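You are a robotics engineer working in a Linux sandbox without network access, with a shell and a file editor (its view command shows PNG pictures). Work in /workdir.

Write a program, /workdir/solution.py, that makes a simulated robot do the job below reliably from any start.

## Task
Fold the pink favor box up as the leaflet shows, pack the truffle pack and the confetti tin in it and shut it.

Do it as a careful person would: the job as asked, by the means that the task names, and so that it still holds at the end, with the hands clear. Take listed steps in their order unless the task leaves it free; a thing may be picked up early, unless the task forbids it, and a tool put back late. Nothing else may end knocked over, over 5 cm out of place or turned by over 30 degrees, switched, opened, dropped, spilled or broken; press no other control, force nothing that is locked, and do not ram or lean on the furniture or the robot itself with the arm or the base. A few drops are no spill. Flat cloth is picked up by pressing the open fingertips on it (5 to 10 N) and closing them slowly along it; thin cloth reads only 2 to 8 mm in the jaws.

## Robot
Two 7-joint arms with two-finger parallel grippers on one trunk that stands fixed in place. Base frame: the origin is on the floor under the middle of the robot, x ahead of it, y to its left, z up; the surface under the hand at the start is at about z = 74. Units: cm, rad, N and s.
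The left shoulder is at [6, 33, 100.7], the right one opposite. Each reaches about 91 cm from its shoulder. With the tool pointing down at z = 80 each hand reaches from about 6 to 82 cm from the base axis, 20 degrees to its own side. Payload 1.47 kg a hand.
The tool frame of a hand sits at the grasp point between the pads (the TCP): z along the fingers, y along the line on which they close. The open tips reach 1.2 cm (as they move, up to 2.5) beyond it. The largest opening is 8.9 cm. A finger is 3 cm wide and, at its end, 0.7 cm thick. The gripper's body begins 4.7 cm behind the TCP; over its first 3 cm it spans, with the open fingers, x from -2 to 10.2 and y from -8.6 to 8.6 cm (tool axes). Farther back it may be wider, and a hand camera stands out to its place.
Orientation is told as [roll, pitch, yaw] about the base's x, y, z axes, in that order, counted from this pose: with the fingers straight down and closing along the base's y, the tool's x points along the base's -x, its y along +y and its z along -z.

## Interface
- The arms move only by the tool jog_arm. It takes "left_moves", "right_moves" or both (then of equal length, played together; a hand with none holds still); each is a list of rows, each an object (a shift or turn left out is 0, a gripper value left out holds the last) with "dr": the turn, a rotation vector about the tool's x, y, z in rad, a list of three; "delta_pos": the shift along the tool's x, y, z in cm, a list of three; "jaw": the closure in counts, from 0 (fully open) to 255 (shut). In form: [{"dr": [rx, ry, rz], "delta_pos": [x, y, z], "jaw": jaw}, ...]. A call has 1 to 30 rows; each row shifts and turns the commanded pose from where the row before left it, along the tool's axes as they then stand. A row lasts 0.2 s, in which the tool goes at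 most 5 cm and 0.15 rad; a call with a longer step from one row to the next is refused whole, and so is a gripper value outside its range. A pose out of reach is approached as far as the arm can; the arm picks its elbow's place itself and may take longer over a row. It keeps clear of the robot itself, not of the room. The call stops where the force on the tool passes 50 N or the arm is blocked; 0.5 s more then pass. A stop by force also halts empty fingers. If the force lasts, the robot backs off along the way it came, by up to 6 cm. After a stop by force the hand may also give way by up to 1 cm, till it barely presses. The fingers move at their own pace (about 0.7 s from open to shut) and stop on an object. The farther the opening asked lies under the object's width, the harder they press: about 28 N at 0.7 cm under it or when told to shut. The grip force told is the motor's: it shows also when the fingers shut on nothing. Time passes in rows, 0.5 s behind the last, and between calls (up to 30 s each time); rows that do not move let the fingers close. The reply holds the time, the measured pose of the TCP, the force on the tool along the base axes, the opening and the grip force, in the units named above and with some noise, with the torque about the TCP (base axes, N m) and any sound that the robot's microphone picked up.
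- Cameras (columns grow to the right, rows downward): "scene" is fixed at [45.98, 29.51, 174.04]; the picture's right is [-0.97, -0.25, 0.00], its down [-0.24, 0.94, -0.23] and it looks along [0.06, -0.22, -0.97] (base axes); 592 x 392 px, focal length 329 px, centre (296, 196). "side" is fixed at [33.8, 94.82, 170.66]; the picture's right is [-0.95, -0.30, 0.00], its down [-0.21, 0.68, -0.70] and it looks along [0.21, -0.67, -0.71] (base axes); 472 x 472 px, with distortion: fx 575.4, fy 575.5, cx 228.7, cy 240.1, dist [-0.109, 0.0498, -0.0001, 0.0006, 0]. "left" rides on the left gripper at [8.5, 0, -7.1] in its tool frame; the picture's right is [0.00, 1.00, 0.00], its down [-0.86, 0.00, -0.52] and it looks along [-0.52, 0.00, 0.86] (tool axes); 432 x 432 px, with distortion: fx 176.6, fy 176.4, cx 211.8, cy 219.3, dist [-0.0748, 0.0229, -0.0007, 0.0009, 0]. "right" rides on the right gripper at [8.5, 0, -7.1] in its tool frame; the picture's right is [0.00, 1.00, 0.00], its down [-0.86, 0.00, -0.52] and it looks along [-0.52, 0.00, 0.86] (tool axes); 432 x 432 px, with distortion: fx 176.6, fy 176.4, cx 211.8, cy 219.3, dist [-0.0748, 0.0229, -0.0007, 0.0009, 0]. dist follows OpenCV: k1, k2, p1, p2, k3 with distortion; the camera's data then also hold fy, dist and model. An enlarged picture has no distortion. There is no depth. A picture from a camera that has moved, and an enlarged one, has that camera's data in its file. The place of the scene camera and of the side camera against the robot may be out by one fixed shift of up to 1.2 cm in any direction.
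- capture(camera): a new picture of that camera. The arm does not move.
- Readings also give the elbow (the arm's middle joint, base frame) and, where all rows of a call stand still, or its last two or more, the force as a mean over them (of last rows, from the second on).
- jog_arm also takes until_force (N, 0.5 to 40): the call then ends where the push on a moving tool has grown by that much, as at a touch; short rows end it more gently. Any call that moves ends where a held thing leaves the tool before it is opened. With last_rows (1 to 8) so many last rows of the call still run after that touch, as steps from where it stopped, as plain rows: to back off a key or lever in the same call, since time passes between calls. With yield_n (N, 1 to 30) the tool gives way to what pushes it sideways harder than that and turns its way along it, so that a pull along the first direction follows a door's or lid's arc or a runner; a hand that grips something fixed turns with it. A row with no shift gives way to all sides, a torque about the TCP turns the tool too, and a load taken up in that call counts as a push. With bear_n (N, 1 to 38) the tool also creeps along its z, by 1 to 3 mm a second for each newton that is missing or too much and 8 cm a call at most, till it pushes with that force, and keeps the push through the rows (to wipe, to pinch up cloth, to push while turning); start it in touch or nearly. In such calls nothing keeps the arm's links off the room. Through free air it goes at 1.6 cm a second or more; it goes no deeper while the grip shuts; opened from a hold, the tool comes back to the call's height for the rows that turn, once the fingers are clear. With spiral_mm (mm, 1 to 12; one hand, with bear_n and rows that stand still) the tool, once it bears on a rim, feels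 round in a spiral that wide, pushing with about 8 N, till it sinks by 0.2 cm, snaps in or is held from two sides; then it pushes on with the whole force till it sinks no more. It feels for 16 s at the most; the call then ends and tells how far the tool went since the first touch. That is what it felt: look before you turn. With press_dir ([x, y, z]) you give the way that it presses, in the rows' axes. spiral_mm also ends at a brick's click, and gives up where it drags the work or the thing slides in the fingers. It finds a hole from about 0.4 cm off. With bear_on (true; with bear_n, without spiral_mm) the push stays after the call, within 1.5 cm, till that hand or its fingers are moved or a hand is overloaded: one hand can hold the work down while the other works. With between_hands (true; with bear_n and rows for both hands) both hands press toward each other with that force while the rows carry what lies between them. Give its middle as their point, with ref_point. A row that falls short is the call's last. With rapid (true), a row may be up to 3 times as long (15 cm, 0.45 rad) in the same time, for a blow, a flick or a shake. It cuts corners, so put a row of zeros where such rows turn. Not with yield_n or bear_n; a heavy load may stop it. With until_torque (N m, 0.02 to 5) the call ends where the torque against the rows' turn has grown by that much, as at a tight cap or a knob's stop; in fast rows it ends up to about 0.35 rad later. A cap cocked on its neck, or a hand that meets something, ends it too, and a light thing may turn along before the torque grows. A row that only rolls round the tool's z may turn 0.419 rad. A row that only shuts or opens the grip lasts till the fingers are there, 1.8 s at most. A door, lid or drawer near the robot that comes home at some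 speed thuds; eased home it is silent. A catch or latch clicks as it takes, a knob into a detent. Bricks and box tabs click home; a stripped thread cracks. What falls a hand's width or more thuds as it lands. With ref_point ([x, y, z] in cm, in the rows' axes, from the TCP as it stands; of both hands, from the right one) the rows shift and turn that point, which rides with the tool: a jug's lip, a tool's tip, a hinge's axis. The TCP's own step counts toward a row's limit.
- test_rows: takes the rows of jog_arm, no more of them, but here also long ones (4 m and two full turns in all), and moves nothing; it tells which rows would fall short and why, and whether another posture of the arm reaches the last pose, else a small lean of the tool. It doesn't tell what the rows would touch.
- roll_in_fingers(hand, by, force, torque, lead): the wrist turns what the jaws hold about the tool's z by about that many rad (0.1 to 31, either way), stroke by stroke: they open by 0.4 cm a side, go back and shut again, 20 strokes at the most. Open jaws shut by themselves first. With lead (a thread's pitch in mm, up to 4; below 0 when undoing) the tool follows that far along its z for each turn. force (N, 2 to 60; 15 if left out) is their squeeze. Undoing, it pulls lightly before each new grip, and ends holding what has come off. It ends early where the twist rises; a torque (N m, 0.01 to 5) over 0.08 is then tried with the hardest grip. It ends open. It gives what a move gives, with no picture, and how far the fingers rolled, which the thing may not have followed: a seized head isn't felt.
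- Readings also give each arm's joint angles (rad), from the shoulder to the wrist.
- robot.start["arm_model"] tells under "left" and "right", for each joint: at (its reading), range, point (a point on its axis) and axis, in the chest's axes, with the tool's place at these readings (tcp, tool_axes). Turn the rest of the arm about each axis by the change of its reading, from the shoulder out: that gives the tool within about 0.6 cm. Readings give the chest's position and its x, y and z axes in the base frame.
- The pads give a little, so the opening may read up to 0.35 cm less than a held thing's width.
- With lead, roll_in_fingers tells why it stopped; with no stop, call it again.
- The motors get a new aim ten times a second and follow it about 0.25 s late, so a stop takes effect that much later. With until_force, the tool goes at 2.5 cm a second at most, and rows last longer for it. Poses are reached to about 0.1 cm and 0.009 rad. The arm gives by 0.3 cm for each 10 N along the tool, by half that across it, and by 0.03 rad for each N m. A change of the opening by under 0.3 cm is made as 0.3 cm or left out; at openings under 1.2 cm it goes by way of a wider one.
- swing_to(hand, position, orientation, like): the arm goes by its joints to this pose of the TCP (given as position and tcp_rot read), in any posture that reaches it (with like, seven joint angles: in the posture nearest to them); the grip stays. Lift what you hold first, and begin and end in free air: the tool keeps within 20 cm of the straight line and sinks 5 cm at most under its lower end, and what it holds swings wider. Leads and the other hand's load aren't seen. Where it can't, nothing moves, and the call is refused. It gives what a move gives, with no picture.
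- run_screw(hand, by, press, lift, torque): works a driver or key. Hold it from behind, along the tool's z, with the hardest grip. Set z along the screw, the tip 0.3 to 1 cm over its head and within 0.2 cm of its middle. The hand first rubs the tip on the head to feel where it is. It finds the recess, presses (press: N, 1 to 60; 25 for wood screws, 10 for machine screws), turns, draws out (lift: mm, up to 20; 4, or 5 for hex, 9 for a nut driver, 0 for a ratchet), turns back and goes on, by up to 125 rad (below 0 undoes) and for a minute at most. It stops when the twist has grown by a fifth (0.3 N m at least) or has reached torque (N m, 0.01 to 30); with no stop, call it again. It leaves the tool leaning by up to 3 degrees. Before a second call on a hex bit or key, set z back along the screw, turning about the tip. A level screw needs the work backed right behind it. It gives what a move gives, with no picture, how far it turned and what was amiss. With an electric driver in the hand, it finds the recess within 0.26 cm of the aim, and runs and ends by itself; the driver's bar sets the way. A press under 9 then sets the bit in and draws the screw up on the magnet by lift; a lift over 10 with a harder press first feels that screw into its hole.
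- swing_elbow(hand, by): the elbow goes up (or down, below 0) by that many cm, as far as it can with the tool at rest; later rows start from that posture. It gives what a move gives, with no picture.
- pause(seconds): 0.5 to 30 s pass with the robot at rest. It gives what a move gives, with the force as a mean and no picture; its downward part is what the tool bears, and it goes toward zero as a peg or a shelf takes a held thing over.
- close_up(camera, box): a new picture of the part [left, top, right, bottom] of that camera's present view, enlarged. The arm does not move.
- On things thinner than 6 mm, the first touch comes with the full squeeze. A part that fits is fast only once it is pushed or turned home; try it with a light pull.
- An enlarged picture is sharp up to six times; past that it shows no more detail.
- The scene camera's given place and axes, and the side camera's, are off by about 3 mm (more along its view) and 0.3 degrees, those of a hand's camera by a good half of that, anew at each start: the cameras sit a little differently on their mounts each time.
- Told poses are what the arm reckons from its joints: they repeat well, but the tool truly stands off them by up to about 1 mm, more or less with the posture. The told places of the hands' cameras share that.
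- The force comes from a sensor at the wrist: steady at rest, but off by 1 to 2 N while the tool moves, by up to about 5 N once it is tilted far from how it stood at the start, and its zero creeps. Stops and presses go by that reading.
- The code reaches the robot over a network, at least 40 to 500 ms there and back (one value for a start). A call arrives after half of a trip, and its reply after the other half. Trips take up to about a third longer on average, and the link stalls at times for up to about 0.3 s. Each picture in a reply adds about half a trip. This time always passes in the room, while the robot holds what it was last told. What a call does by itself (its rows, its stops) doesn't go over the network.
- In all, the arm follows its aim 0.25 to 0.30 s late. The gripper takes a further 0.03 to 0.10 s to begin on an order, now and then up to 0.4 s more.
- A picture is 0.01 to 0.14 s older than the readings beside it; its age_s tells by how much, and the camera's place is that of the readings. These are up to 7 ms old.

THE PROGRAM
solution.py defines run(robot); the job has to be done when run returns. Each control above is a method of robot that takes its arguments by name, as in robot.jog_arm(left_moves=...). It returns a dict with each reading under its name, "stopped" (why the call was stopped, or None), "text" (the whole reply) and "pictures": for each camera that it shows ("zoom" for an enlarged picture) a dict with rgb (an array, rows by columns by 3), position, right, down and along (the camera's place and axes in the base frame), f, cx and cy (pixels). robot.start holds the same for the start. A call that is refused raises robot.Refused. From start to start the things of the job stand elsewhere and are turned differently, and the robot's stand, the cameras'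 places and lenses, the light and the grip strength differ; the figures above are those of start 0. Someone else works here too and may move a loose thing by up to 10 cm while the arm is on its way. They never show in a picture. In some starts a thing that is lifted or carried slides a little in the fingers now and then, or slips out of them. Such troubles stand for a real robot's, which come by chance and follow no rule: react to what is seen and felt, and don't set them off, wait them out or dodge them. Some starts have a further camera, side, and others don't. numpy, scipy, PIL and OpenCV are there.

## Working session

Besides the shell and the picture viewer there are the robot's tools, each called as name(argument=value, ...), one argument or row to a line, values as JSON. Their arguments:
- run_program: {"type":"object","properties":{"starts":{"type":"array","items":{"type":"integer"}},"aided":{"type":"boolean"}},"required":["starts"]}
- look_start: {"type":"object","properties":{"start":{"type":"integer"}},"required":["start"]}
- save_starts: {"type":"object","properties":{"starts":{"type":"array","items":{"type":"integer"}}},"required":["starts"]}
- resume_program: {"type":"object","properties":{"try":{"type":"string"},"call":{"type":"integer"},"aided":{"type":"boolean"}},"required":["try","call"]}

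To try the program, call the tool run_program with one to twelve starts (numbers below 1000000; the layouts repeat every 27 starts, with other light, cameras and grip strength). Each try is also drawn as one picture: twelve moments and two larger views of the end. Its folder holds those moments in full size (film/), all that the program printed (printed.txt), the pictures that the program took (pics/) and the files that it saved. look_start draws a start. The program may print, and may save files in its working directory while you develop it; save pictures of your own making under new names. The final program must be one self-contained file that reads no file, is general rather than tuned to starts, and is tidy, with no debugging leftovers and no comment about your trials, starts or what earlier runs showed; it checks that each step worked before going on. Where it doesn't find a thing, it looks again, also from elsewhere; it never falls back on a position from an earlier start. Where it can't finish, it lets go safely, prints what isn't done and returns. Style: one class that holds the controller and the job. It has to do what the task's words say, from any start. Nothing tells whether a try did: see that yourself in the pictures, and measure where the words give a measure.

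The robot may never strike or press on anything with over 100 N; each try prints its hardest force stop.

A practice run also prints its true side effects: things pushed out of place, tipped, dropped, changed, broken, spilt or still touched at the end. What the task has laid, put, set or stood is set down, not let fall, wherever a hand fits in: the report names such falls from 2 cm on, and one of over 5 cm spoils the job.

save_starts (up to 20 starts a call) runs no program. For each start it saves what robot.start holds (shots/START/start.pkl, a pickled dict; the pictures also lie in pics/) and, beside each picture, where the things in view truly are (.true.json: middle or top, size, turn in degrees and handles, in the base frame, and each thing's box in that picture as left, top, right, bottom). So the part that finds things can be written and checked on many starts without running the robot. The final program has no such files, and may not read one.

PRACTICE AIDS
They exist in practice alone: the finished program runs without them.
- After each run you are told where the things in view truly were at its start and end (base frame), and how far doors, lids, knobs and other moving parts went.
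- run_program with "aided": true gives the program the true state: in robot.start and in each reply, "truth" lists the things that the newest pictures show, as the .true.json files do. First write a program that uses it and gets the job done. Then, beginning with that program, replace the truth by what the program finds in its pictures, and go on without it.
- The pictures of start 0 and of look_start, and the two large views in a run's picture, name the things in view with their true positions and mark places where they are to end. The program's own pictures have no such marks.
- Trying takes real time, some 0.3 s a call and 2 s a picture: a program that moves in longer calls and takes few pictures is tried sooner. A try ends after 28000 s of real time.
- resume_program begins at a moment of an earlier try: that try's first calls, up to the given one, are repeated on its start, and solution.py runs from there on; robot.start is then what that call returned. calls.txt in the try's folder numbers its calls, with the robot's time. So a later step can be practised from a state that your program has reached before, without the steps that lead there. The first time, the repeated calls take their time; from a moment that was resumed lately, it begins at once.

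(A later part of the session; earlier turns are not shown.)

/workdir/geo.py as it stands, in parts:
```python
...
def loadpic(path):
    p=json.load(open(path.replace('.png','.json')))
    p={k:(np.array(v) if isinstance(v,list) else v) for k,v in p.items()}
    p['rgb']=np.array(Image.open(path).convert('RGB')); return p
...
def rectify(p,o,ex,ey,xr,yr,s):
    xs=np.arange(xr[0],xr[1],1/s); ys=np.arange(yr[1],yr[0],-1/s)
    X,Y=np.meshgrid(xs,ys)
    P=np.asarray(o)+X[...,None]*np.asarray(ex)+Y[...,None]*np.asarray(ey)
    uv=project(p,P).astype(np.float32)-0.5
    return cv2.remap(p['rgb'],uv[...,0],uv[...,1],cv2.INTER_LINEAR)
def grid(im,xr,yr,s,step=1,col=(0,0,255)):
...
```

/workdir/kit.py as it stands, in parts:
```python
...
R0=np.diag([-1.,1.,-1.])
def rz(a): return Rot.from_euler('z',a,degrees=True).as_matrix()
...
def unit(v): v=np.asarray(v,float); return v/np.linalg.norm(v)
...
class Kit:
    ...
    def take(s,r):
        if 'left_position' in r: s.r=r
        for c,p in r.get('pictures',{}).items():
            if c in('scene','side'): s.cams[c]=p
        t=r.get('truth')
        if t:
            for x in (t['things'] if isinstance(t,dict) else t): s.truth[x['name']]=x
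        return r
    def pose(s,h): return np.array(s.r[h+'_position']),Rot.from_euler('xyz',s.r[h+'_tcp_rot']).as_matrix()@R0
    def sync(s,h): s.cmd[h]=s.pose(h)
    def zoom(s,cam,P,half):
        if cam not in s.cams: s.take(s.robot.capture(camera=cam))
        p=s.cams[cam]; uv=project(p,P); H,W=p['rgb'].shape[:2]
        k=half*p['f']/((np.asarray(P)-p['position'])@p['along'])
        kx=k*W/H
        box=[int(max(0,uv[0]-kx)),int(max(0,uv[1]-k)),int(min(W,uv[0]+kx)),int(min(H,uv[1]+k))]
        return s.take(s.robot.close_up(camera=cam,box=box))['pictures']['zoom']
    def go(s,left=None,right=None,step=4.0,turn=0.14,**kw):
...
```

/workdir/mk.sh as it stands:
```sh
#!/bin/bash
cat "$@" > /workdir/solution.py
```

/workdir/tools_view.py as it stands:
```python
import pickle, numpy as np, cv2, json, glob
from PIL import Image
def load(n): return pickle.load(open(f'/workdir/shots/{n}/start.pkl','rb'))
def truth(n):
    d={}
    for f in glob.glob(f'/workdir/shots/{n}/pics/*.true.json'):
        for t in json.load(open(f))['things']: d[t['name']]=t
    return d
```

run_program(
  starts=[0],
)

```text
start 0: the program ran to its end; ended at 12 s after 11 calls; force stops 0; side effects: none; picture: runs/005_start0/film.png
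truly, at the start (base frame, cm): pink favor box middle [58.6, 1.9, 74.1], turned -19.0 degrees; truffle pack middle [52.3, -26.4, 74.9], turned -20.0 degrees; pink favor box inside top [58.6, 2.0, 74.3], turned -19.0 degrees; confetti tin middle [61.2, 38.0, 74.9], turned -32.0 degrees; pink favor box inner wall middle [53.4, -13.1, 74.1], turned to -0.0 degrees (shut 90.0, open 0.0); pink favor box left front ear middle [44.7, -3.1, 74.1], turned to -0.0 degrees (shut 90.0, open 0.0); pink favor box wall top middle [54.4, -10.1, 74.1], turned to -0.0 degrees (shut 90.0, open 0.0); pink favor box front wall middle [55.4, -7.1, 74.1], turned to -0.0 degrees (shut 90.0, open 0.0); pink favor box left back ear middle [50.7, 14.4, 74.1], turned to 0.0 degrees (shut 90.0, open 0.0); pink favor box left side middle [47.7, 5.7, 74.1], turned to -0.0 degrees (shut 90.0, open 0.0); pink favor box left lid wing middle [55.0, 23.0, 74.1], turned to 0.0 degrees (shut 90.0, open 0.0); pink favor box right front ear middle [66.4, -10.6, 74.1], turned to -0.0 degrees (shut 90.0, open 0.0); coupe glass middle [59.0, -36.7, 78.4], turned -90.0 degrees; pink favor box back wall middle [61.7, 10.9, 74.1], turned to -0.0 degrees (shut 90.0, open 0.0); pink favor box lid middle [64.6, 19.4, 74.1], turned to -0.0 degrees (shut 90.0, open 0.0); pink favor box right side middle [69.4, -1.9, 74.1], turned to -0.0 degrees (shut 90.0, open 0.0)
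truly, at the end (base frame, cm): pink favor box middle [58.6, 1.9, 74.1], turned -19.0 degrees; truffle pack middle [52.3, -26.4, 74.9], turned -20.0 degrees; pink favor box inside top [58.6, 2.0, 74.3], turned -19.0 degrees; confetti tin middle [61.2, 38.0, 74.9], turned -32.0 degrees; coupe glass middle [59.0, -36.7, 78.4], turned -90.0 degrees; coupe glass middle [56.5, -46.5, 78.4], turned -90.0 degrees; pink favor box left back ear middle [50.7, 14.4, 74.1], turned to 0.0 degrees (shut 90.0, open 0.0); coupe glass middle [51.0, -53.3, 78.4], turned -90.0 degrees; pink favor box left lid wing middle [55.0, 23.0, 74.1], turned to 0.0 degrees (shut 90.0, open 0.0); pink favor box left side middle [47.7, 5.7, 74.1], turned to -0.0 degrees (shut 90.0, open 0.0); pink favor box back wall middle [61.7, 10.9, 74.1], turned to -0.0 degrees (shut 90.0, open 0.0); pink favor box lid middle [64.6, 19.4, 74.1], turned to -0.0 degrees (shut 90.0, open 0.0); pink favor box inner wall middle [53.4, -13.1, 74.1], turned to -0.0 degrees (shut 90.0, open 0.0); coupe glass middle [66.9, -43.1, 78.4], turned -90.0 degrees; pink favor box lid flap middle [67.4, 27.4, 74.1], turned to -0.0 degrees (shut 90.0, open 0.0); pink favor box wall top middle [54.4, -10.1, 74.1], turned to -0.0 degrees (shut 90.0, open 0.0)
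truly, parts that move: pink favor box inner wall turns from 90 (shut) to 0 (open) degrees: -0 at the start, -0 to -0 on the way, -0 at the end; pink favor box left front ear turns from 90 (shut) to 0 (open) degrees: -0 at the start, -0 to -0 on the way, -0 at the end; pink favor box wall top turns from 90 (shut) to 0 (open) degrees: -0 at the start, -0 to -0 on the way, -0 at the end; pink favor box front wall turns from 90 (shut) to 0 (open) degrees: -0 at the start, -0 to -0 on the way, -0 at the end; pink favor box left back ear turns from 90 (shut) to 0 (open) degrees: 0 at the start, 0 to 0 on the way, 0 at the end; pink favor box left side turns from 90 (shut) to 0 (open) degrees: -0 at the start, -0 to -0 on the way, -0 at the end; pink favor box left lid wing turns from 90 (shut) to 0 (open) degrees: 0 at the start, 0 to 0 on the way, 0 at the end; pink favor box right front ear turns from 90 (shut) to 0 (open) degrees: -0 at the start, -0 to -0 on the way, -0 at the end
time_s: 4.1
left_position: [48.75, 19.43, 104.82]
left_tcp_rot: [0.086, 0.59, -1.08]
left_contact_force: [-1.2, -1.1, -0.2]
left_ft_torque: [0.21, -0.16, -0.1]
left_gripper_width: 8.89
left_grip_force: 0.1
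left_joint angles: [2.84, -1.285, -1.091, 1.382, -1.375, 2.676, -3.061]
left_elbow: [33.59, 36.7, 111.3]
left hand out of reach, approached as far as the arm can: row 10 (row 10: joint 7 at its end (1 is at the shoulder); short by 0.6 cm and 0.122 rad)
right_position: [40.4, -33.08, 99.81]
right_tcp_rot: [0.002, 0.0, 0.0]
right_contact_force: [-0.3, 0.1, -0.5]
right_ft_torque: [-0.01, -0.04, 0.0]
right_gripper_width: 8.89
right_grip_force: 0.1
right_joint angles: [0.696, -0.55, -0.583, 2.37, -0.305, 1.258, -2.861]
right_elbow: [-1.1, -42.6, 128.01]
left joints allow a turn about the tool's z of: [0.0, -6.283]
right joints allow a turn about the tool's z of: [6.283, -1.222]
chest position: [0.01, 0.0, 100.71]
chest axes: [[1.0, -0.0001, 0.0], [0.0001, 1.0, 0.0], [0.0, 0.0, 1.0]] []
0 8.89 [48.78, 19.51, 104.86] [0.087, 0.59, -1.077] 5.0
128 4.45 [48.78, 19.51, 104.86] [0.087, 0.59, -1.077] 6.5
255 0.0 [48.78, 19.51, 104.86] [0.087, 0.59, -1.077] 8.1
time_s: 11.6
left_position: [48.74, 19.56, 104.85]
left_tcp_rot: [0.598, -0.073, 0.449]
left_contact_force: [-1.1, -0.9, -0.1]
left_ft_torque: [0.19, -0.14, -0.1]
left_gripper_width: 0.0
left_grip_force: 20.3
left_joint angles: [2.782, -1.161, -1.229, 1.389, -1.253, 2.557, -1.531]
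left_elbow: [32.21, 37.59, 114.0]
right_position: [40.4, -33.07, 99.81]
right_tcp_rot: [0.0, 0.0, 0.0]
right_contact_force: [-0.2, 0.2, -0.4]
right_ft_torque: [-0.03, -0.02, -0.01]
right_gripper_width: 8.89
right_grip_force: 0.2
right_joint angles: [0.695, -0.55, -0.581, 2.37, -0.305, 1.26, -2.861]
right_elbow: [-0.98, -42.59, 128.0]
left joints allow a turn about the tool's z of: [1.571, -5.061]
chest position: [0.01, 0.01, 100.71]
chest axes: [[1.0, 0.0, 0.0], [0.0, 1.0, -0.0001], [0.0, 0.0001, 1.0]]
```

```bash
cd /workdir; d=$(ls -d runs/* | tail -1); cat $d/calls.txt; ls $d/pics
```

```text
1 4.1 s jog_arm
2 5.0 s jog_arm
3 5.2 s close_up
4 6.5 s jog_arm
5 6.7 s close_up
6 8.1 s jog_arm
7 8.2 s close_up
8 8.5 s close_up
9 11.6 s jog_arm
10 11.8 s close_up
11 12.0 s close_up
000_left.json
000_left.png
000_right.json
000_right.png
000_scene.json
000_scene.png
000_side.json
000_side.png
004_zoom.json
004_zoom.png
006_zoom.json
006_zoom.png
008_zoom.json
008_zoom.png
009_zoom.json
009_zoom.png
012_zoom.json
012_zoom.png
013_zoom.json
013_zoom.png
```

```bash
cd /workdir; python3 -c "
from geo import *
from kit import *
d='runs/005_start0/pics/'
P=np.array([48.78,19.51,104.86]); R=Rot.from_euler('xyz',[0.087,0.59,-1.077]).as_matrix()@R0
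P2=np.array([48.74,19.56,104.85]); R2=Rot.from_euler('xyz',[0.598,-0.073,0.449]).as_matrix()@R0
ims=[]
for n in ('004','006','008'):
    p=loadpic(d+n+'_zoom.png')
    xr,yr=(-9,9),(-4,13)
    ims.append(grid(rectify(p,P,R[:,1],-R[:,2],xr,yr,45),xr,yr,45))
p=loadpic(d+'012_zoom.png')
ims.append(grid(rectify(p,P2,R2[:,0],-R2[:,2],xr,yr,45),xr,yr,45))
Image.fromarray(np.vstack([np.hstack(ims[:2]),np.hstack(ims[2:])])).save('tmp/a.png')
xr,yr=(-18,18),(-4,30)
ims=[grid(rectify(loadpic(d+'009_zoom.png'),P,R[:,1],-R[:,2],xr,yr,20),xr,yr,20,2),grid(rectify(loadpic(d+'013_zoom.png'),P2,R2[:,0],-R2[:,2],xr,yr,20),xr,yr,20,2)]
Image.fromarray(np.hstack(ims)).save('tmp/b.png')
"
```

```text
(no output)
```

View /workdir/tmp/a.png

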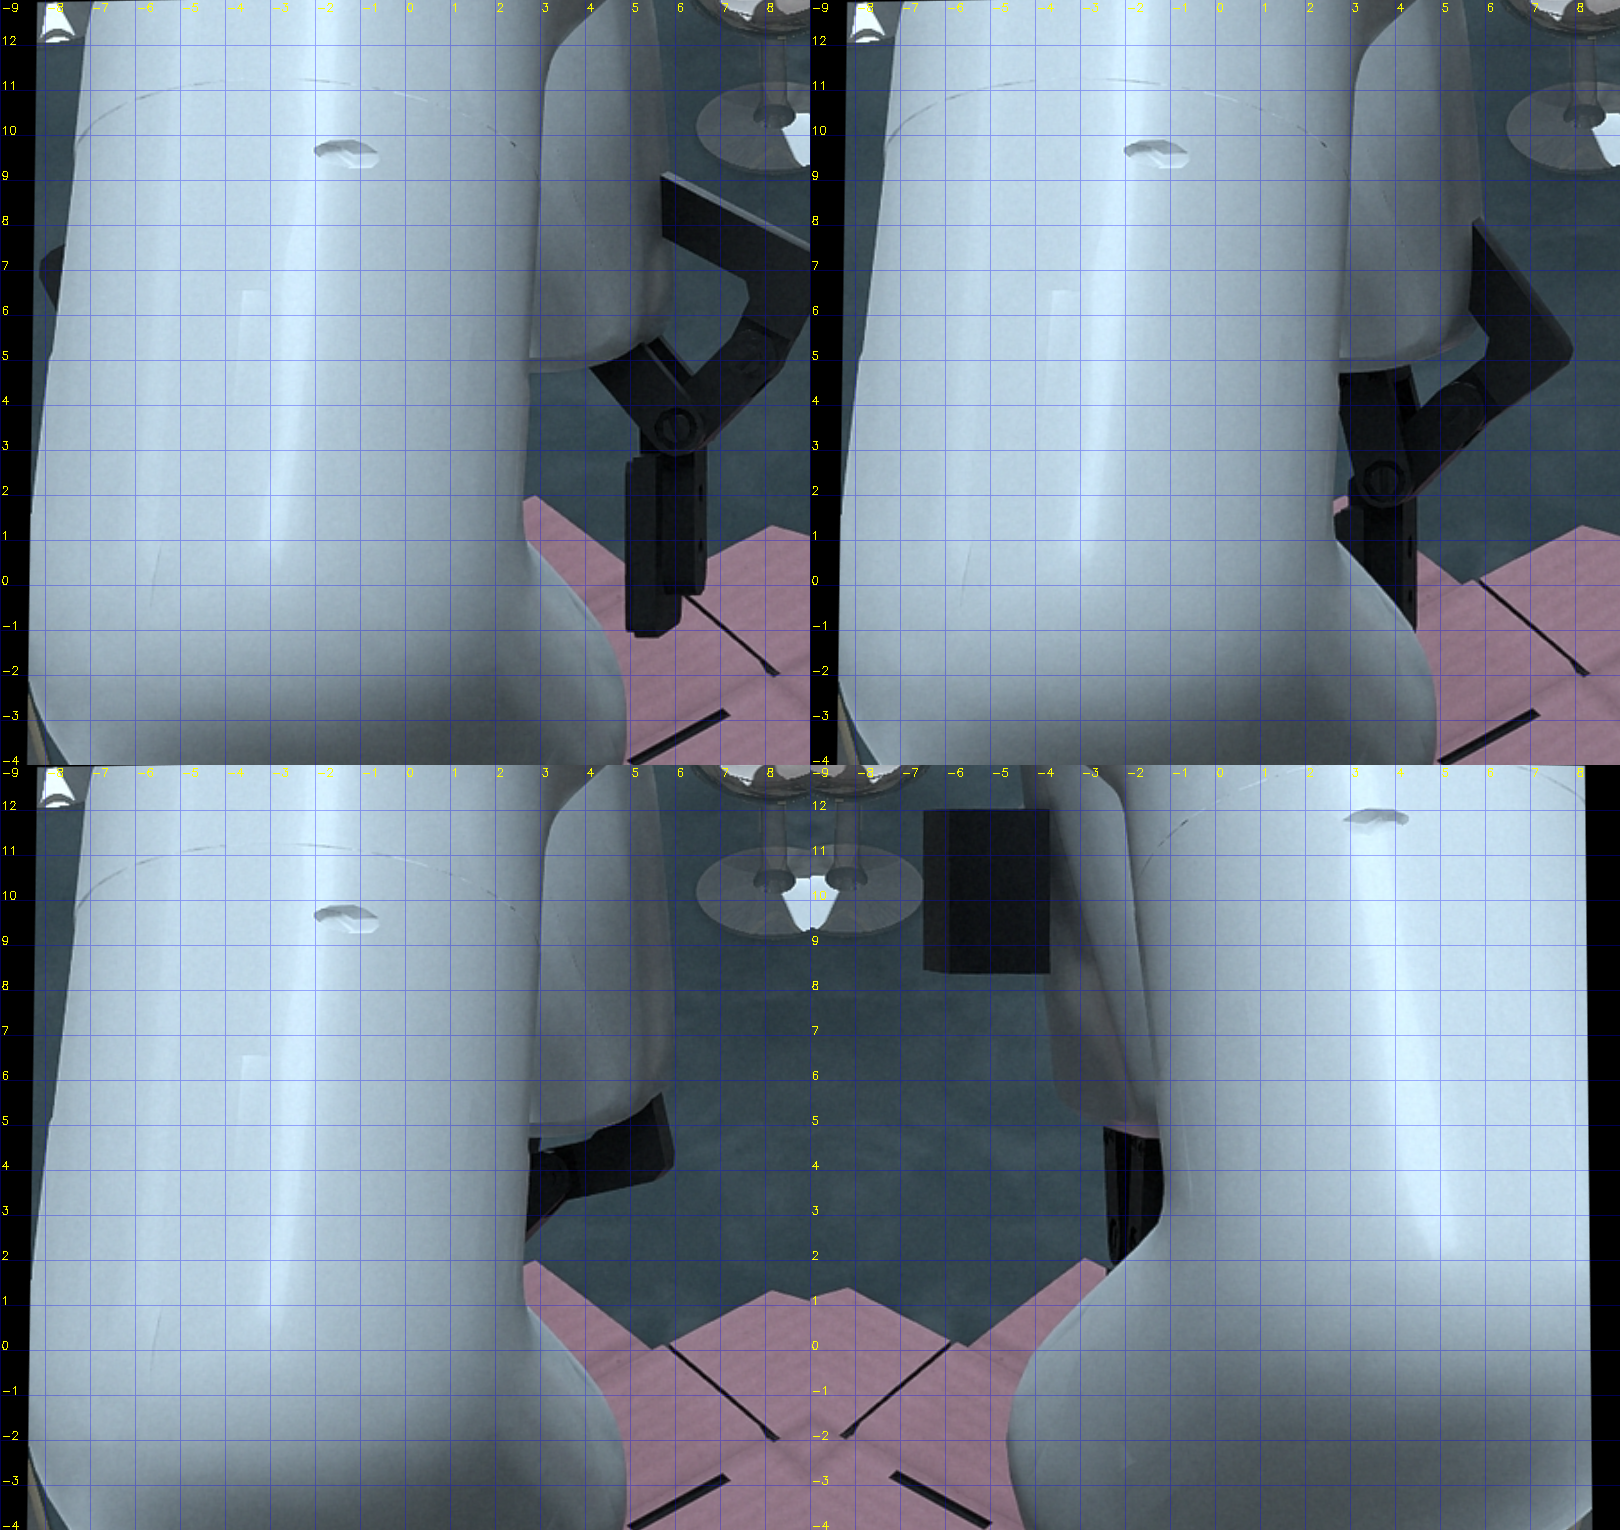

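View /workdir/tmp/b.png

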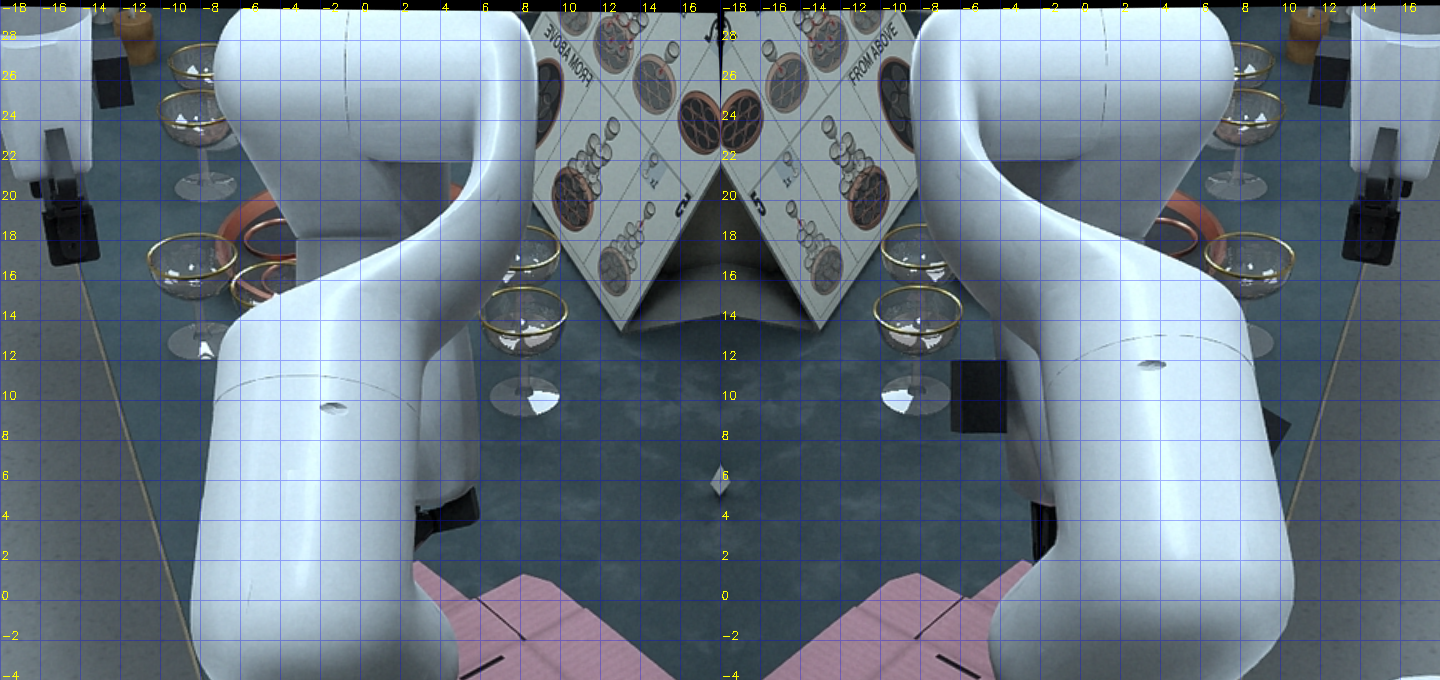

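```bash
cd /workdir; cat > e.py <<'E'
def run(robot):
    k=Kit(robot)
    cam=k.cams['side']['position']
    P=np.array([55,0,100.])
    v=unit(P-cam)
    z=unit(np.array([0,0,-1.])-v*(-v[2])); 
    y=-v; R=np.stack([np.cross(y,z),y,z],1)
    r=k.go(left=(np.array([15,50,100.]),R0),right=(np.array([45,-14,100.]),R0))
    r=k.go(right=(P,R))
    for jaw in (0,255):
        r=k.go(right=(P,R,jaw)); print(jaw,r['right_gripper_width'],r['right_position'],r['right_tcp_rot'],r['time_s'])
        k.zoom('side',P-z*2,7)
    k.zoom('side',P-z*12,18)
    x=-v; R=np.stack([x,np.cross(z,x),z],1)
    for jaw in (0,128,255):
        r=k.go(right=(P,R,jaw)); print(jaw,r['right_gripper_width'],r['right_position'],r['right_tcp_rot'],r['time_s'])
        k.zoom('side',P-z*3,8)
    k.zoom('side',P-z*12,18)
    print(robot.test_rows(right_moves=[{'delta_pos':[0,0,-5]}]))
    for j in (250,245,240,235,230,220,200,255):
        r=k.go(right=(P,R,j)); print(j,r['right_gripper_width'],r['right_grip_force'],r['time_s'])
E
./mk.sh kit.py e.py
python3 -c "
from geo import *
d='runs/004_start11/pics/'
a=np.radians(-22); ex=np.array([np.cos(a),np.sin(a),0]); ey=np.array([-np.sin(a),np.cos(a),0])
xr,yr=(-31,21),(-16,16)
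im=rectify(loadpic(d+'005_zoom.png'),[51.9,-8,74.15],-ey,ex,xr,yr,32)
Image.fromarray(grid(im,xr,yr,32)).save('tmp/c.png')
"
```

```text
(no output)
```

run_program(
  starts=[0],
  aided=true,
)

```text
start 0: the program ran to its end; ended at 24 s after 23 calls; force stops 0; side effects: none; picture: runs/006_start0/film.png
truly, at the start (base frame, cm): pink favor box middle [58.6, 1.9, 74.1], turned -19.0 degrees; truffle pack middle [52.3, -26.4, 74.9], turned -20.0 degrees; pink favor box inside top [58.6, 2.0, 74.3], turned -19.0 degrees; confetti tin middle [61.2, 38.0, 74.9], turned -32.0 degrees; pink favor box inner wall middle [53.4, -13.1, 74.1], turned to -0.0 degrees (shut 90.0, open 0.0); pink favor box left front ear middle [44.7, -3.1, 74.1], turned to -0.0 degrees (shut 90.0, open 0.0); pink favor box wall top middle [54.4, -10.1, 74.1], turned to -0.0 degrees (shut 90.0, open 0.0); pink favor box front wall middle [55.4, -7.1, 74.1], turned to -0.0 degrees (shut 90.0, open 0.0); pink favor box left back ear middle [50.7, 14.4, 74.1], turned to 0.0 degrees (shut 90.0, open 0.0); pink favor box left side middle [47.7, 5.7, 74.1], turned to -0.0 degrees (shut 90.0, open 0.0); pink favor box left lid wing middle [55.0, 23.0, 74.1], turned to 0.0 degrees (shut 90.0, open 0.0); pink favor box right front ear middle [66.4, -10.6, 74.1], turned to -0.0 degrees (shut 90.0, open 0.0); coupe glass middle [59.0, -36.7, 78.4], turned -90.0 degrees; pink favor box back wall middle [61.7, 10.9, 74.1], turned to -0.0 degrees (shut 90.0, open 0.0); pink favor box lid middle [64.6, 19.4, 74.1], turned to -0.0 degrees (shut 90.0, open 0.0); pink favor box right side middle [69.4, -1.9, 74.1], turned to -0.0 degrees (shut 90.0, open 0.0)
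truly, at the end (base frame, cm): pink favor box middle [58.6, 1.9, 74.1], turned -19.0 degrees; truffle pack middle [52.3, -26.4, 74.9], turned -20.0 degrees; pink favor box inside top [58.6, 2.0, 74.3], turned -19.0 degrees; confetti tin middle [61.2, 38.0, 74.9], turned -32.0 degrees; pink favor box front wall middle [55.4, -7.1, 74.1], turned to -0.0 degrees (shut 90.0, open 0.0); pink favor box left side middle [47.7, 5.7, 74.1], turned to -0.0 degrees (shut 90.0, open 0.0); pink favor box wall top middle [54.4, -10.1, 74.1], turned to -0.0 degrees (shut 90.0, open 0.0); pink favor box left front ear middle [44.7, -3.1, 74.1], turned to -0.0 degrees (shut 90.0, open 0.0); pink favor box back wall middle [61.7, 10.9, 74.1], turned to -0.0 degrees (shut 90.0, open 0.0); pink favor box inner wall middle [53.4, -13.1, 74.1], turned to -0.0 degrees (shut 90.0, open 0.0); pink favor box right side middle [69.4, -1.9, 74.1], turned to -0.0 degrees (shut 90.0, open 0.0); pink favor box left back ear middle [50.7, 14.4, 74.1], turned to 0.0 degrees (shut 90.0, open 0.0); pink favor box right front ear middle [66.4, -10.6, 74.1], turned to -0.0 degrees (shut 90.0, open 0.0); pink favor box right back ear middle [72.5, 6.9, 74.1], turned to 0.0 degrees (shut 90.0, open 0.0); pink favor box lid middle [64.6, 19.4, 74.1], turned to -0.0 degrees (shut 90.0, open 0.0); pink favor box left lid wing middle [55.0, 23.0, 74.1], turned to 0.0 degrees (shut 90.0, open 0.0)
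truly, parts that move: pink favor box inner wall turns from 90 (shut) to 0 (open) degrees: -0 at the start, -0 to -0 on the way, -0 at the end; pink favor box left front ear turns from 90 (shut) to 0 (open) degrees: -0 at the start, -0 to -0 on the way, -0 at the end; pink favor box wall top turns from 90 (shut) to 0 (open) degrees: -0 at the start, -0 to -0 on the way, -0 at the end; pink favor box front wall turns from 90 (shut) to 0 (open) degrees: -0 at the start, -0 to -0 on the way, -0 at the end; pink favor box left back ear turns from 90 (shut) to 0 (open) degrees: 0 at the start, 0 to 0 on the way, 0 at the end; pink favor box left side turns from 90 (shut) to 0 (open) degrees: -0 at the start, -0 to -0 on the way, -0 at the end; pink favor box left lid wing turns from 90 (shut) to 0 (open) degrees: 0 at the start, 0 to 0 on the way, 0 at the end; pink favor box right front ear turns from 90 (shut) to 0 (open) degrees: -0 at the start, -0 to -0 on the way, -0 at the end
.1, 74.1], 'moves': 'turns', 'axis': [-0.94, 0.33, 0.0], 'pivot': [56.4, -4.4, 74.1], 'now': -0.0, 'shut_open': [90.0, 0.0]}, {'name': 'pink favor box left side', 'centre': [47.7, 5.7, 74.1], 'moves': 'turns', 'axis': [0.33, 0.94, 0.0], 'pivot': [50.4, 4.7, 74.1], 'now': -0.0, 'shut_open': [90.0, 0.0]}, {'name': 'pink favor box wall top', 'centre': [54.4, -10.1, 74.1], 'moves': 'turns', 'axis': [-0.94, 0.33, 0.0], 'pivot': [54.5, -9.8, 74.1], 'now': -0.0, 'shut_open': [90.0, 0.0]}, {'name': 'pink favor box left front ear', 'centre': [44.7, -3.1, 74.1], 'handles': [[45.0, -5.6, 74.1]], 'moves': 'turns', 'axis': [-0.94, 0.33, 0.0], 'pivot': [45.6, -0.3, 74.1], 'now': -0.0, 'shut_open': [90.0, 0.0]}, {'name': 'pink favor box back wall', 'centre': [61.7, 10.9, 74.1], 'moves': 'turns', 'axis': [0.94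, -0.33, 0.0], 'pivot': [60.8, 8.2, 74.1], 'now': -0.0, 'shut_open': [90.0, 0.0]}, {'name': 'pink favor box inner wall', 'centre': [53.4, -13.1, 74.1], 'handles': [[52.7, -15.0, 74.1]], 'moves': 'turns', 'axis': [-0.94, 0.33, 0.0], 'pivot': [54.3, -10.4, 74.1], 'now': -0.0, 'shut_open': [90.0, 0.0]}, {'name': 'pink favor box right side', 'centre': [69.4, -1.9, 74.1], 'moves': 'turns', 'axis': [-0.33, -0.94, 0.0], 'pivot': [66.7, -1.0, 74.1], 'now': -0.0, 'shut_open': [90.0, 0.0]}, {'name': 'pink favor box left back ear', 'centre': [50.7, 14.4, 74.1], 'handles': [[52.5, 16.2, 74.1]], 'moves': 'turns', 'axis': [0.94, -0.33, 0.0], 'pivot': [49.7, 11.6, 74.1], 'now': 0.0, 'shut_open': [90.0, 0.0]}, {'name': 'pink favor box right front ear', 'centre': [66.4, -10.6, 74.1], 'handles': [[65.2, -12.6, 74.1]], 'moves': 'turns', 'axis': [-0.94, 0.33, 0.0], 'pivot': [67.4, -7.9, 74.1], 'now': -0.0, 'shut_open': [90.0, 0.0]}, {'name': 'pink favor box right back ear', 'centre': [72.5, 6.9, 74.1], 'handles': [[72.8, 9.1, 74.1]], 'moves': 'turns', 'axis': [0.94, -0.33, 0.0], 'pivot': [71.6, 4.1, 74.1], 'now': 0.0, 'shut_open': [90.0, 0.0]}, {'name': 'pink favor box lid', 'centre': [64.6, 19.4, 74.1], 'moves': 'turns', 'axis': [0.94, -0.33, 0.0], 'pivot': [62.6, 13.6, 74.1], 'now': -0.0, 'shut_open': [90.0, 0.0]}, {'name': 'pink favor box left lid wing', 'centre': [55.0, 23.0, 74.1], 'handles': [[53.6, 25.0, 74.1]], 'moves': 'turns', 'axis': [0.33, 0.94, 0.0], 'pivot': [56.9, 22.1, 74.1], 'now': 0.0, 'shut_open': [90.0, 0.0]}], 'pictures': {}}
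250 0.21 0.0 16.7
245 0.39 0.2 17.6
240 0.39 0.1 18.5
235 0.6 0.0 19.9
230 0.81 0.1 20.8
220 1.2 0.1 21.9
200 1.87 0.0 23.0
255 0.0 22.7 24.1
```

```bash
cd /workdir; d=runs/006_start0; grep -v "^{" $d/printed.txt | cut -c1-200; grep "^{" $d/printed.txt | cut -c1-500; ls $d/pics | grep zoom.png
```

```text
0 8.89 [54.98, 0.02, 99.92] [0.627, 0.002, 0.218] 6.3
255 0.0 [54.98, 0.02, 99.93] [0.627, 0.002, 0.218] 8.0
0 8.89 [54.96, -0.0, 99.97] [-0.002, 0.627, -1.354] 11.6
128 4.45 [54.99, -0.0, 99.97] [0.0, 0.629, -1.351] 13.1
255 0.0 [54.99, -0.0, 99.97] [0.0, 0.629, -1.351] 14.7
250 0.21 0.0 16.7
245 0.39 0.2 17.6
240 0.39 0.1 18.5
235 0.6 0.0 19.9
230 0.81 0.1 20.8
220 1.2 0.1 21.9
200 1.87 0.0 23.0
255 0.0 22.7 24.1
{'stopped': None, 'text': 'every row is in reach', 'every row is in reach': '', 'truth': [{'name': 'pink favor box', 'centre': [58.6, 1.9, 74.1], 'size': [17.3, 13.3, 0.3], 'yaw': -19.0, 'tilt': 0, 'foot_top_z': [74.0, 74.3]}, {'name': 'truffle pack', 'centre': [52.3, -26.4, 74.9], 'size': [10.5, 5.0, 1.9], 'yaw': -20.0, 'tilt': 0, 'foot_top_z': [74.0, 75.9]}, {'name': 'pink favor box inside', 'top': [58.6, 2.0, 74.3], 'size': [14.6, 9.6], 'yaw': -19.0}, {'name': 'confetti tin', 'centre': [61.2,
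005_zoom.png
007_zoom.png
008_zoom.png
011_zoom.png
013_zoom.png
015_zoom.png
016_zoom.png
```

View /workdir/tmp/c.png

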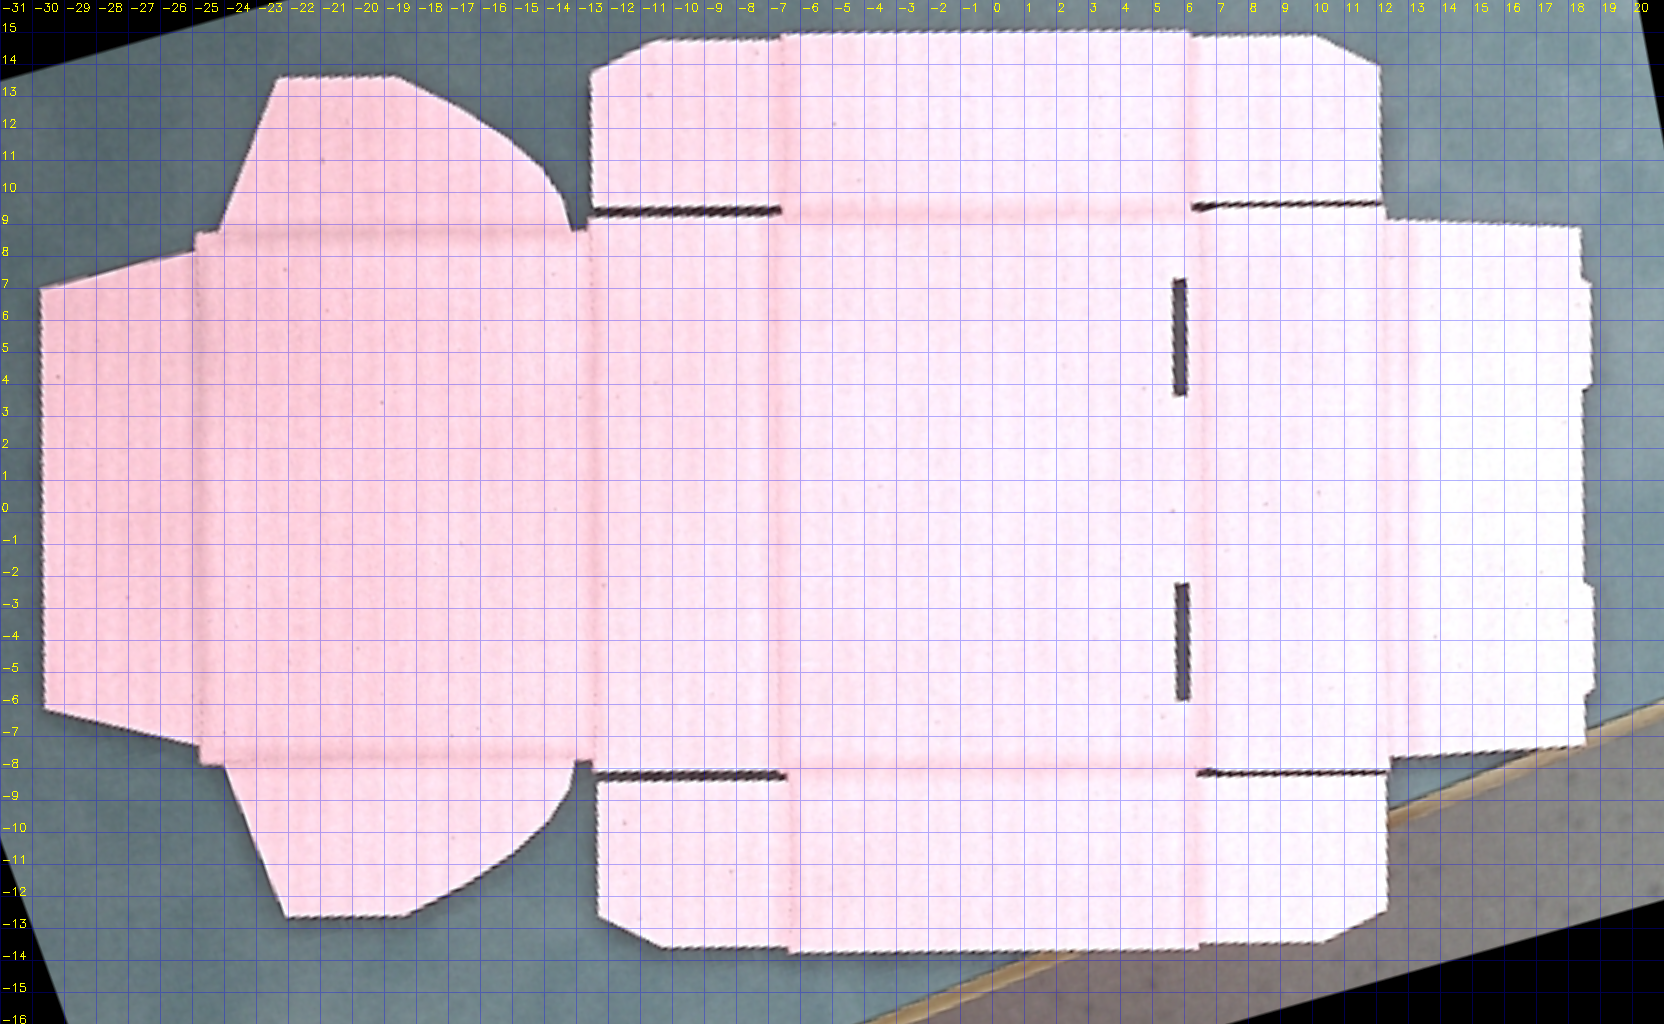

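```bash
cd /workdir; python3 -c "
from geo import *
from kit import *
d='runs/006_start0/pics/'
P=np.array([54.98,0.02,99.92]); R=Rot.from_euler('xyz',[0.627,0.002,0.218]).as_matrix()@R0
P2=np.array([54.99,0,99.97]); R2=Rot.from_euler('xyz',[0,0.629,-1.351]).as_matrix()@R0
def G(im): return (255*(im/255.)**0.5).astype(np.uint8)
ims=[]
xr,yr=(-7,7),(-3.5,7)
for n in ('011','015'):
    ims.append(grid(G(rectify(loadpic(d+n+'_zoom.png'),P2,R2[:,1],-R2[:,2],xr,yr,55)),xr,yr,55))
for n in ('013',):
    ims.append(grid(G(rectify(loadpic(d+n+'_zoom.png'),P2,R2[:,1],-R2[:,2],xr,yr,55)),xr,yr,55))
ims.append(grid(G(rectify(loadpic(d+'007_zoom.png'),P,R[:,0],-R[:,2],xr,yr,55)),xr,yr,55))
Image.fromarray(np.vstack([np.hstack(ims[:2]),np.hstack(ims[2:])])).save('tmp/a.png')
xr,yr=(-16,16),(-4,30)
ims=[grid(G(rectify(loadpic(d+'016_zoom.png'),P2,R2[:,1],-R2[:,2],xr,yr,20)),xr,yr,20,2),grid(G(rectify(loadpic(d+'008_zoom.png'),P,R[:,0],-R[:,2],xr,yr,20)),xr,yr,20,2)]
Image.fromarray(np.hstack(ims)).save('tmp/b.png')
"
```

```text
(no output)
```

View /workdir/tmp/a.png

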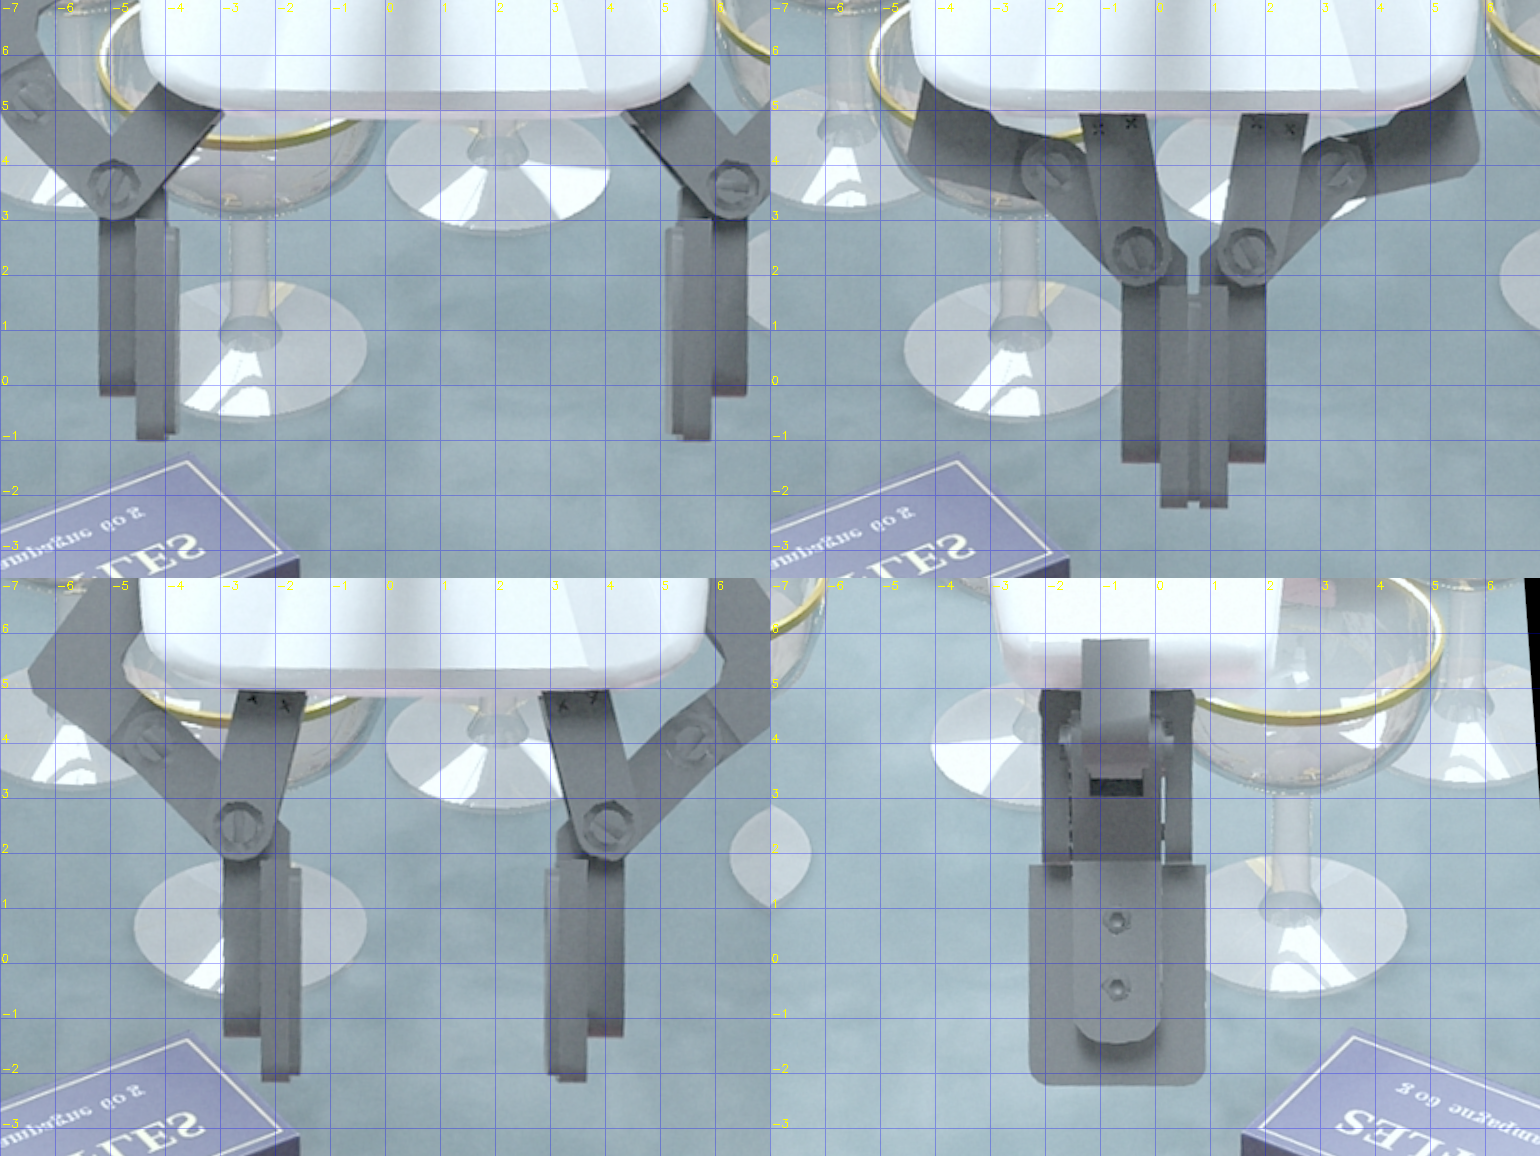

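View /workdir/tmp/b.png

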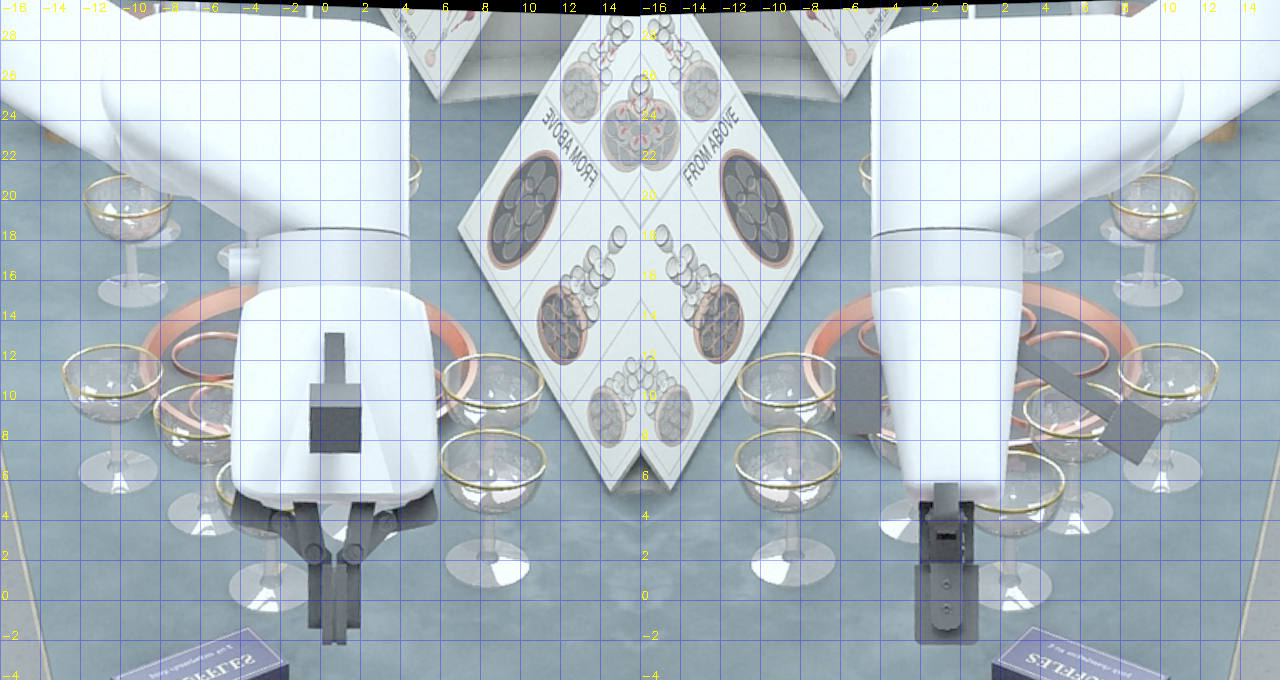

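```bash
cd /workdir
cat >> kit.py <<'E'
    def angles(s,fresh=True,cam='scene',P=None):
        if fresh: s.zoom(cam,s.o+s.B@np.array([0,5,0.]) if P is None else P,24)
        return {k[15:]:v['now'] for k,v in s.truth.items() if 'now' in v and abs(v['now'])>0.5}
    def frame(s):
        b=s.truth['pink favor box']; s.o=np.array([b['centre'][0],b['centre'][1],74.]); s.B=rz(b['yaw'])
    def tip(s,p,R,jaw=255,off=(0,0,0)):
        """TCP pose that puts the middle of the finger ends (plus off, tool axes) at box point p; R in box axes."""
        w=8.9*(1-jaw/255); t=-7.6+np.sqrt(5.5**2-(w/2-1)**2)+4.62
        Rw=s.B@R
        return (s.o+s.B@np.asarray(p,float)-Rw@(np.array([0,0,t])+off),Rw,jaw)
    def at(s,h):
        p,R=s.pose(h); w=s.r[h+'_gripper_width']; t=-7.6+np.sqrt(5.5**2-(w/2-1)**2)+4.62
        return (s.B.T@(p+R[:,2]*t-s.o)).round(2)
    def F(s,h): return (s.B.T@np.array(s.r[h+'_contact_force'])).round(1)
    def box(s):
        b=s.truth['pink favor box']; return b['centre'],b['yaw'],b['tilt']
E
cat > e.py <<'E'
def run(robot):
    k=Kit(robot); k.frame()
    H=rz(90)@R0   # closing along X, camera toward -y
    HL=rz(-90)@R0  # camera toward +y
    RR=R0
    k.go(left=k.tip([0,20,15],HL,0),right=k.tip([0,-12,20],H,255))
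    k.go(left=k.tip([0,19,1],HL,0),right=k.tip([0,-12,1],H,255))
    r=k.go(right=k.tip([0,-12,-1],H,255),step=0.1,until_force=3); print('board',k.at('right'),k.F('right'))
    r=k.take(robot.pause(seconds=1)); print('board',k.at('right'),k.F('right'))
    k.go(right=[k.tip([0,-12,2],H,255),k.tip([16,-3,2],H,255),k.tip([16,-3,1],H,255)])
    r=k.go(right=k.tip([16,-3,-1],H,255),step=0.1,until_force=3); print('table',k.at('right'),k.F('right'))
    r=k.take(robot.pause(seconds=1)); print('table',k.at('right'),k.F('right'))
    z=k.at('right')[2]
    r=k.go(left=k.tip([0,19,-1],HL,0),step=0.1,until_force=3); print('L',k.at('left'),k.F('left'))
    r=k.take(robot.jog_arm(left_moves=[{}]*5,bear_n=15,bear_on=True)); k.sync('left'); print('L',k.at('left'),k.F('left'),r['text'])
    k.go(right=k.tip([16,-3,z+0.1],H,255)); print(k.at('right'),k.F('right'))
    r=k.go(right=k.tip([14,-3,z+0.1],H,255),step=0.1,until_force=3); print('edge',k.at('right'),k.F('right'))
    r=k.take(robot.pause(seconds=1)); print('edge',k.at('right'),k.F('right'),k.F('left'))
    x=k.at('right')[0]
    for a in (3,6,10,15,20,30,45):
        t=np.radians(a); L=x-8.65-0.03-a*0.002
        k.go(right=k.tip([8.65+0.62+(L-0.62)*np.cos(t),-3,z+0.1+(L-0.62)*np.sin(t)*0.9],H,255),step=0.3)
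        print(a,k.at('right'),k.F('right'),k.angles(cam='side'),k.box())
E
./mk.sh kit.py e.py
```

```text
(no output)
```

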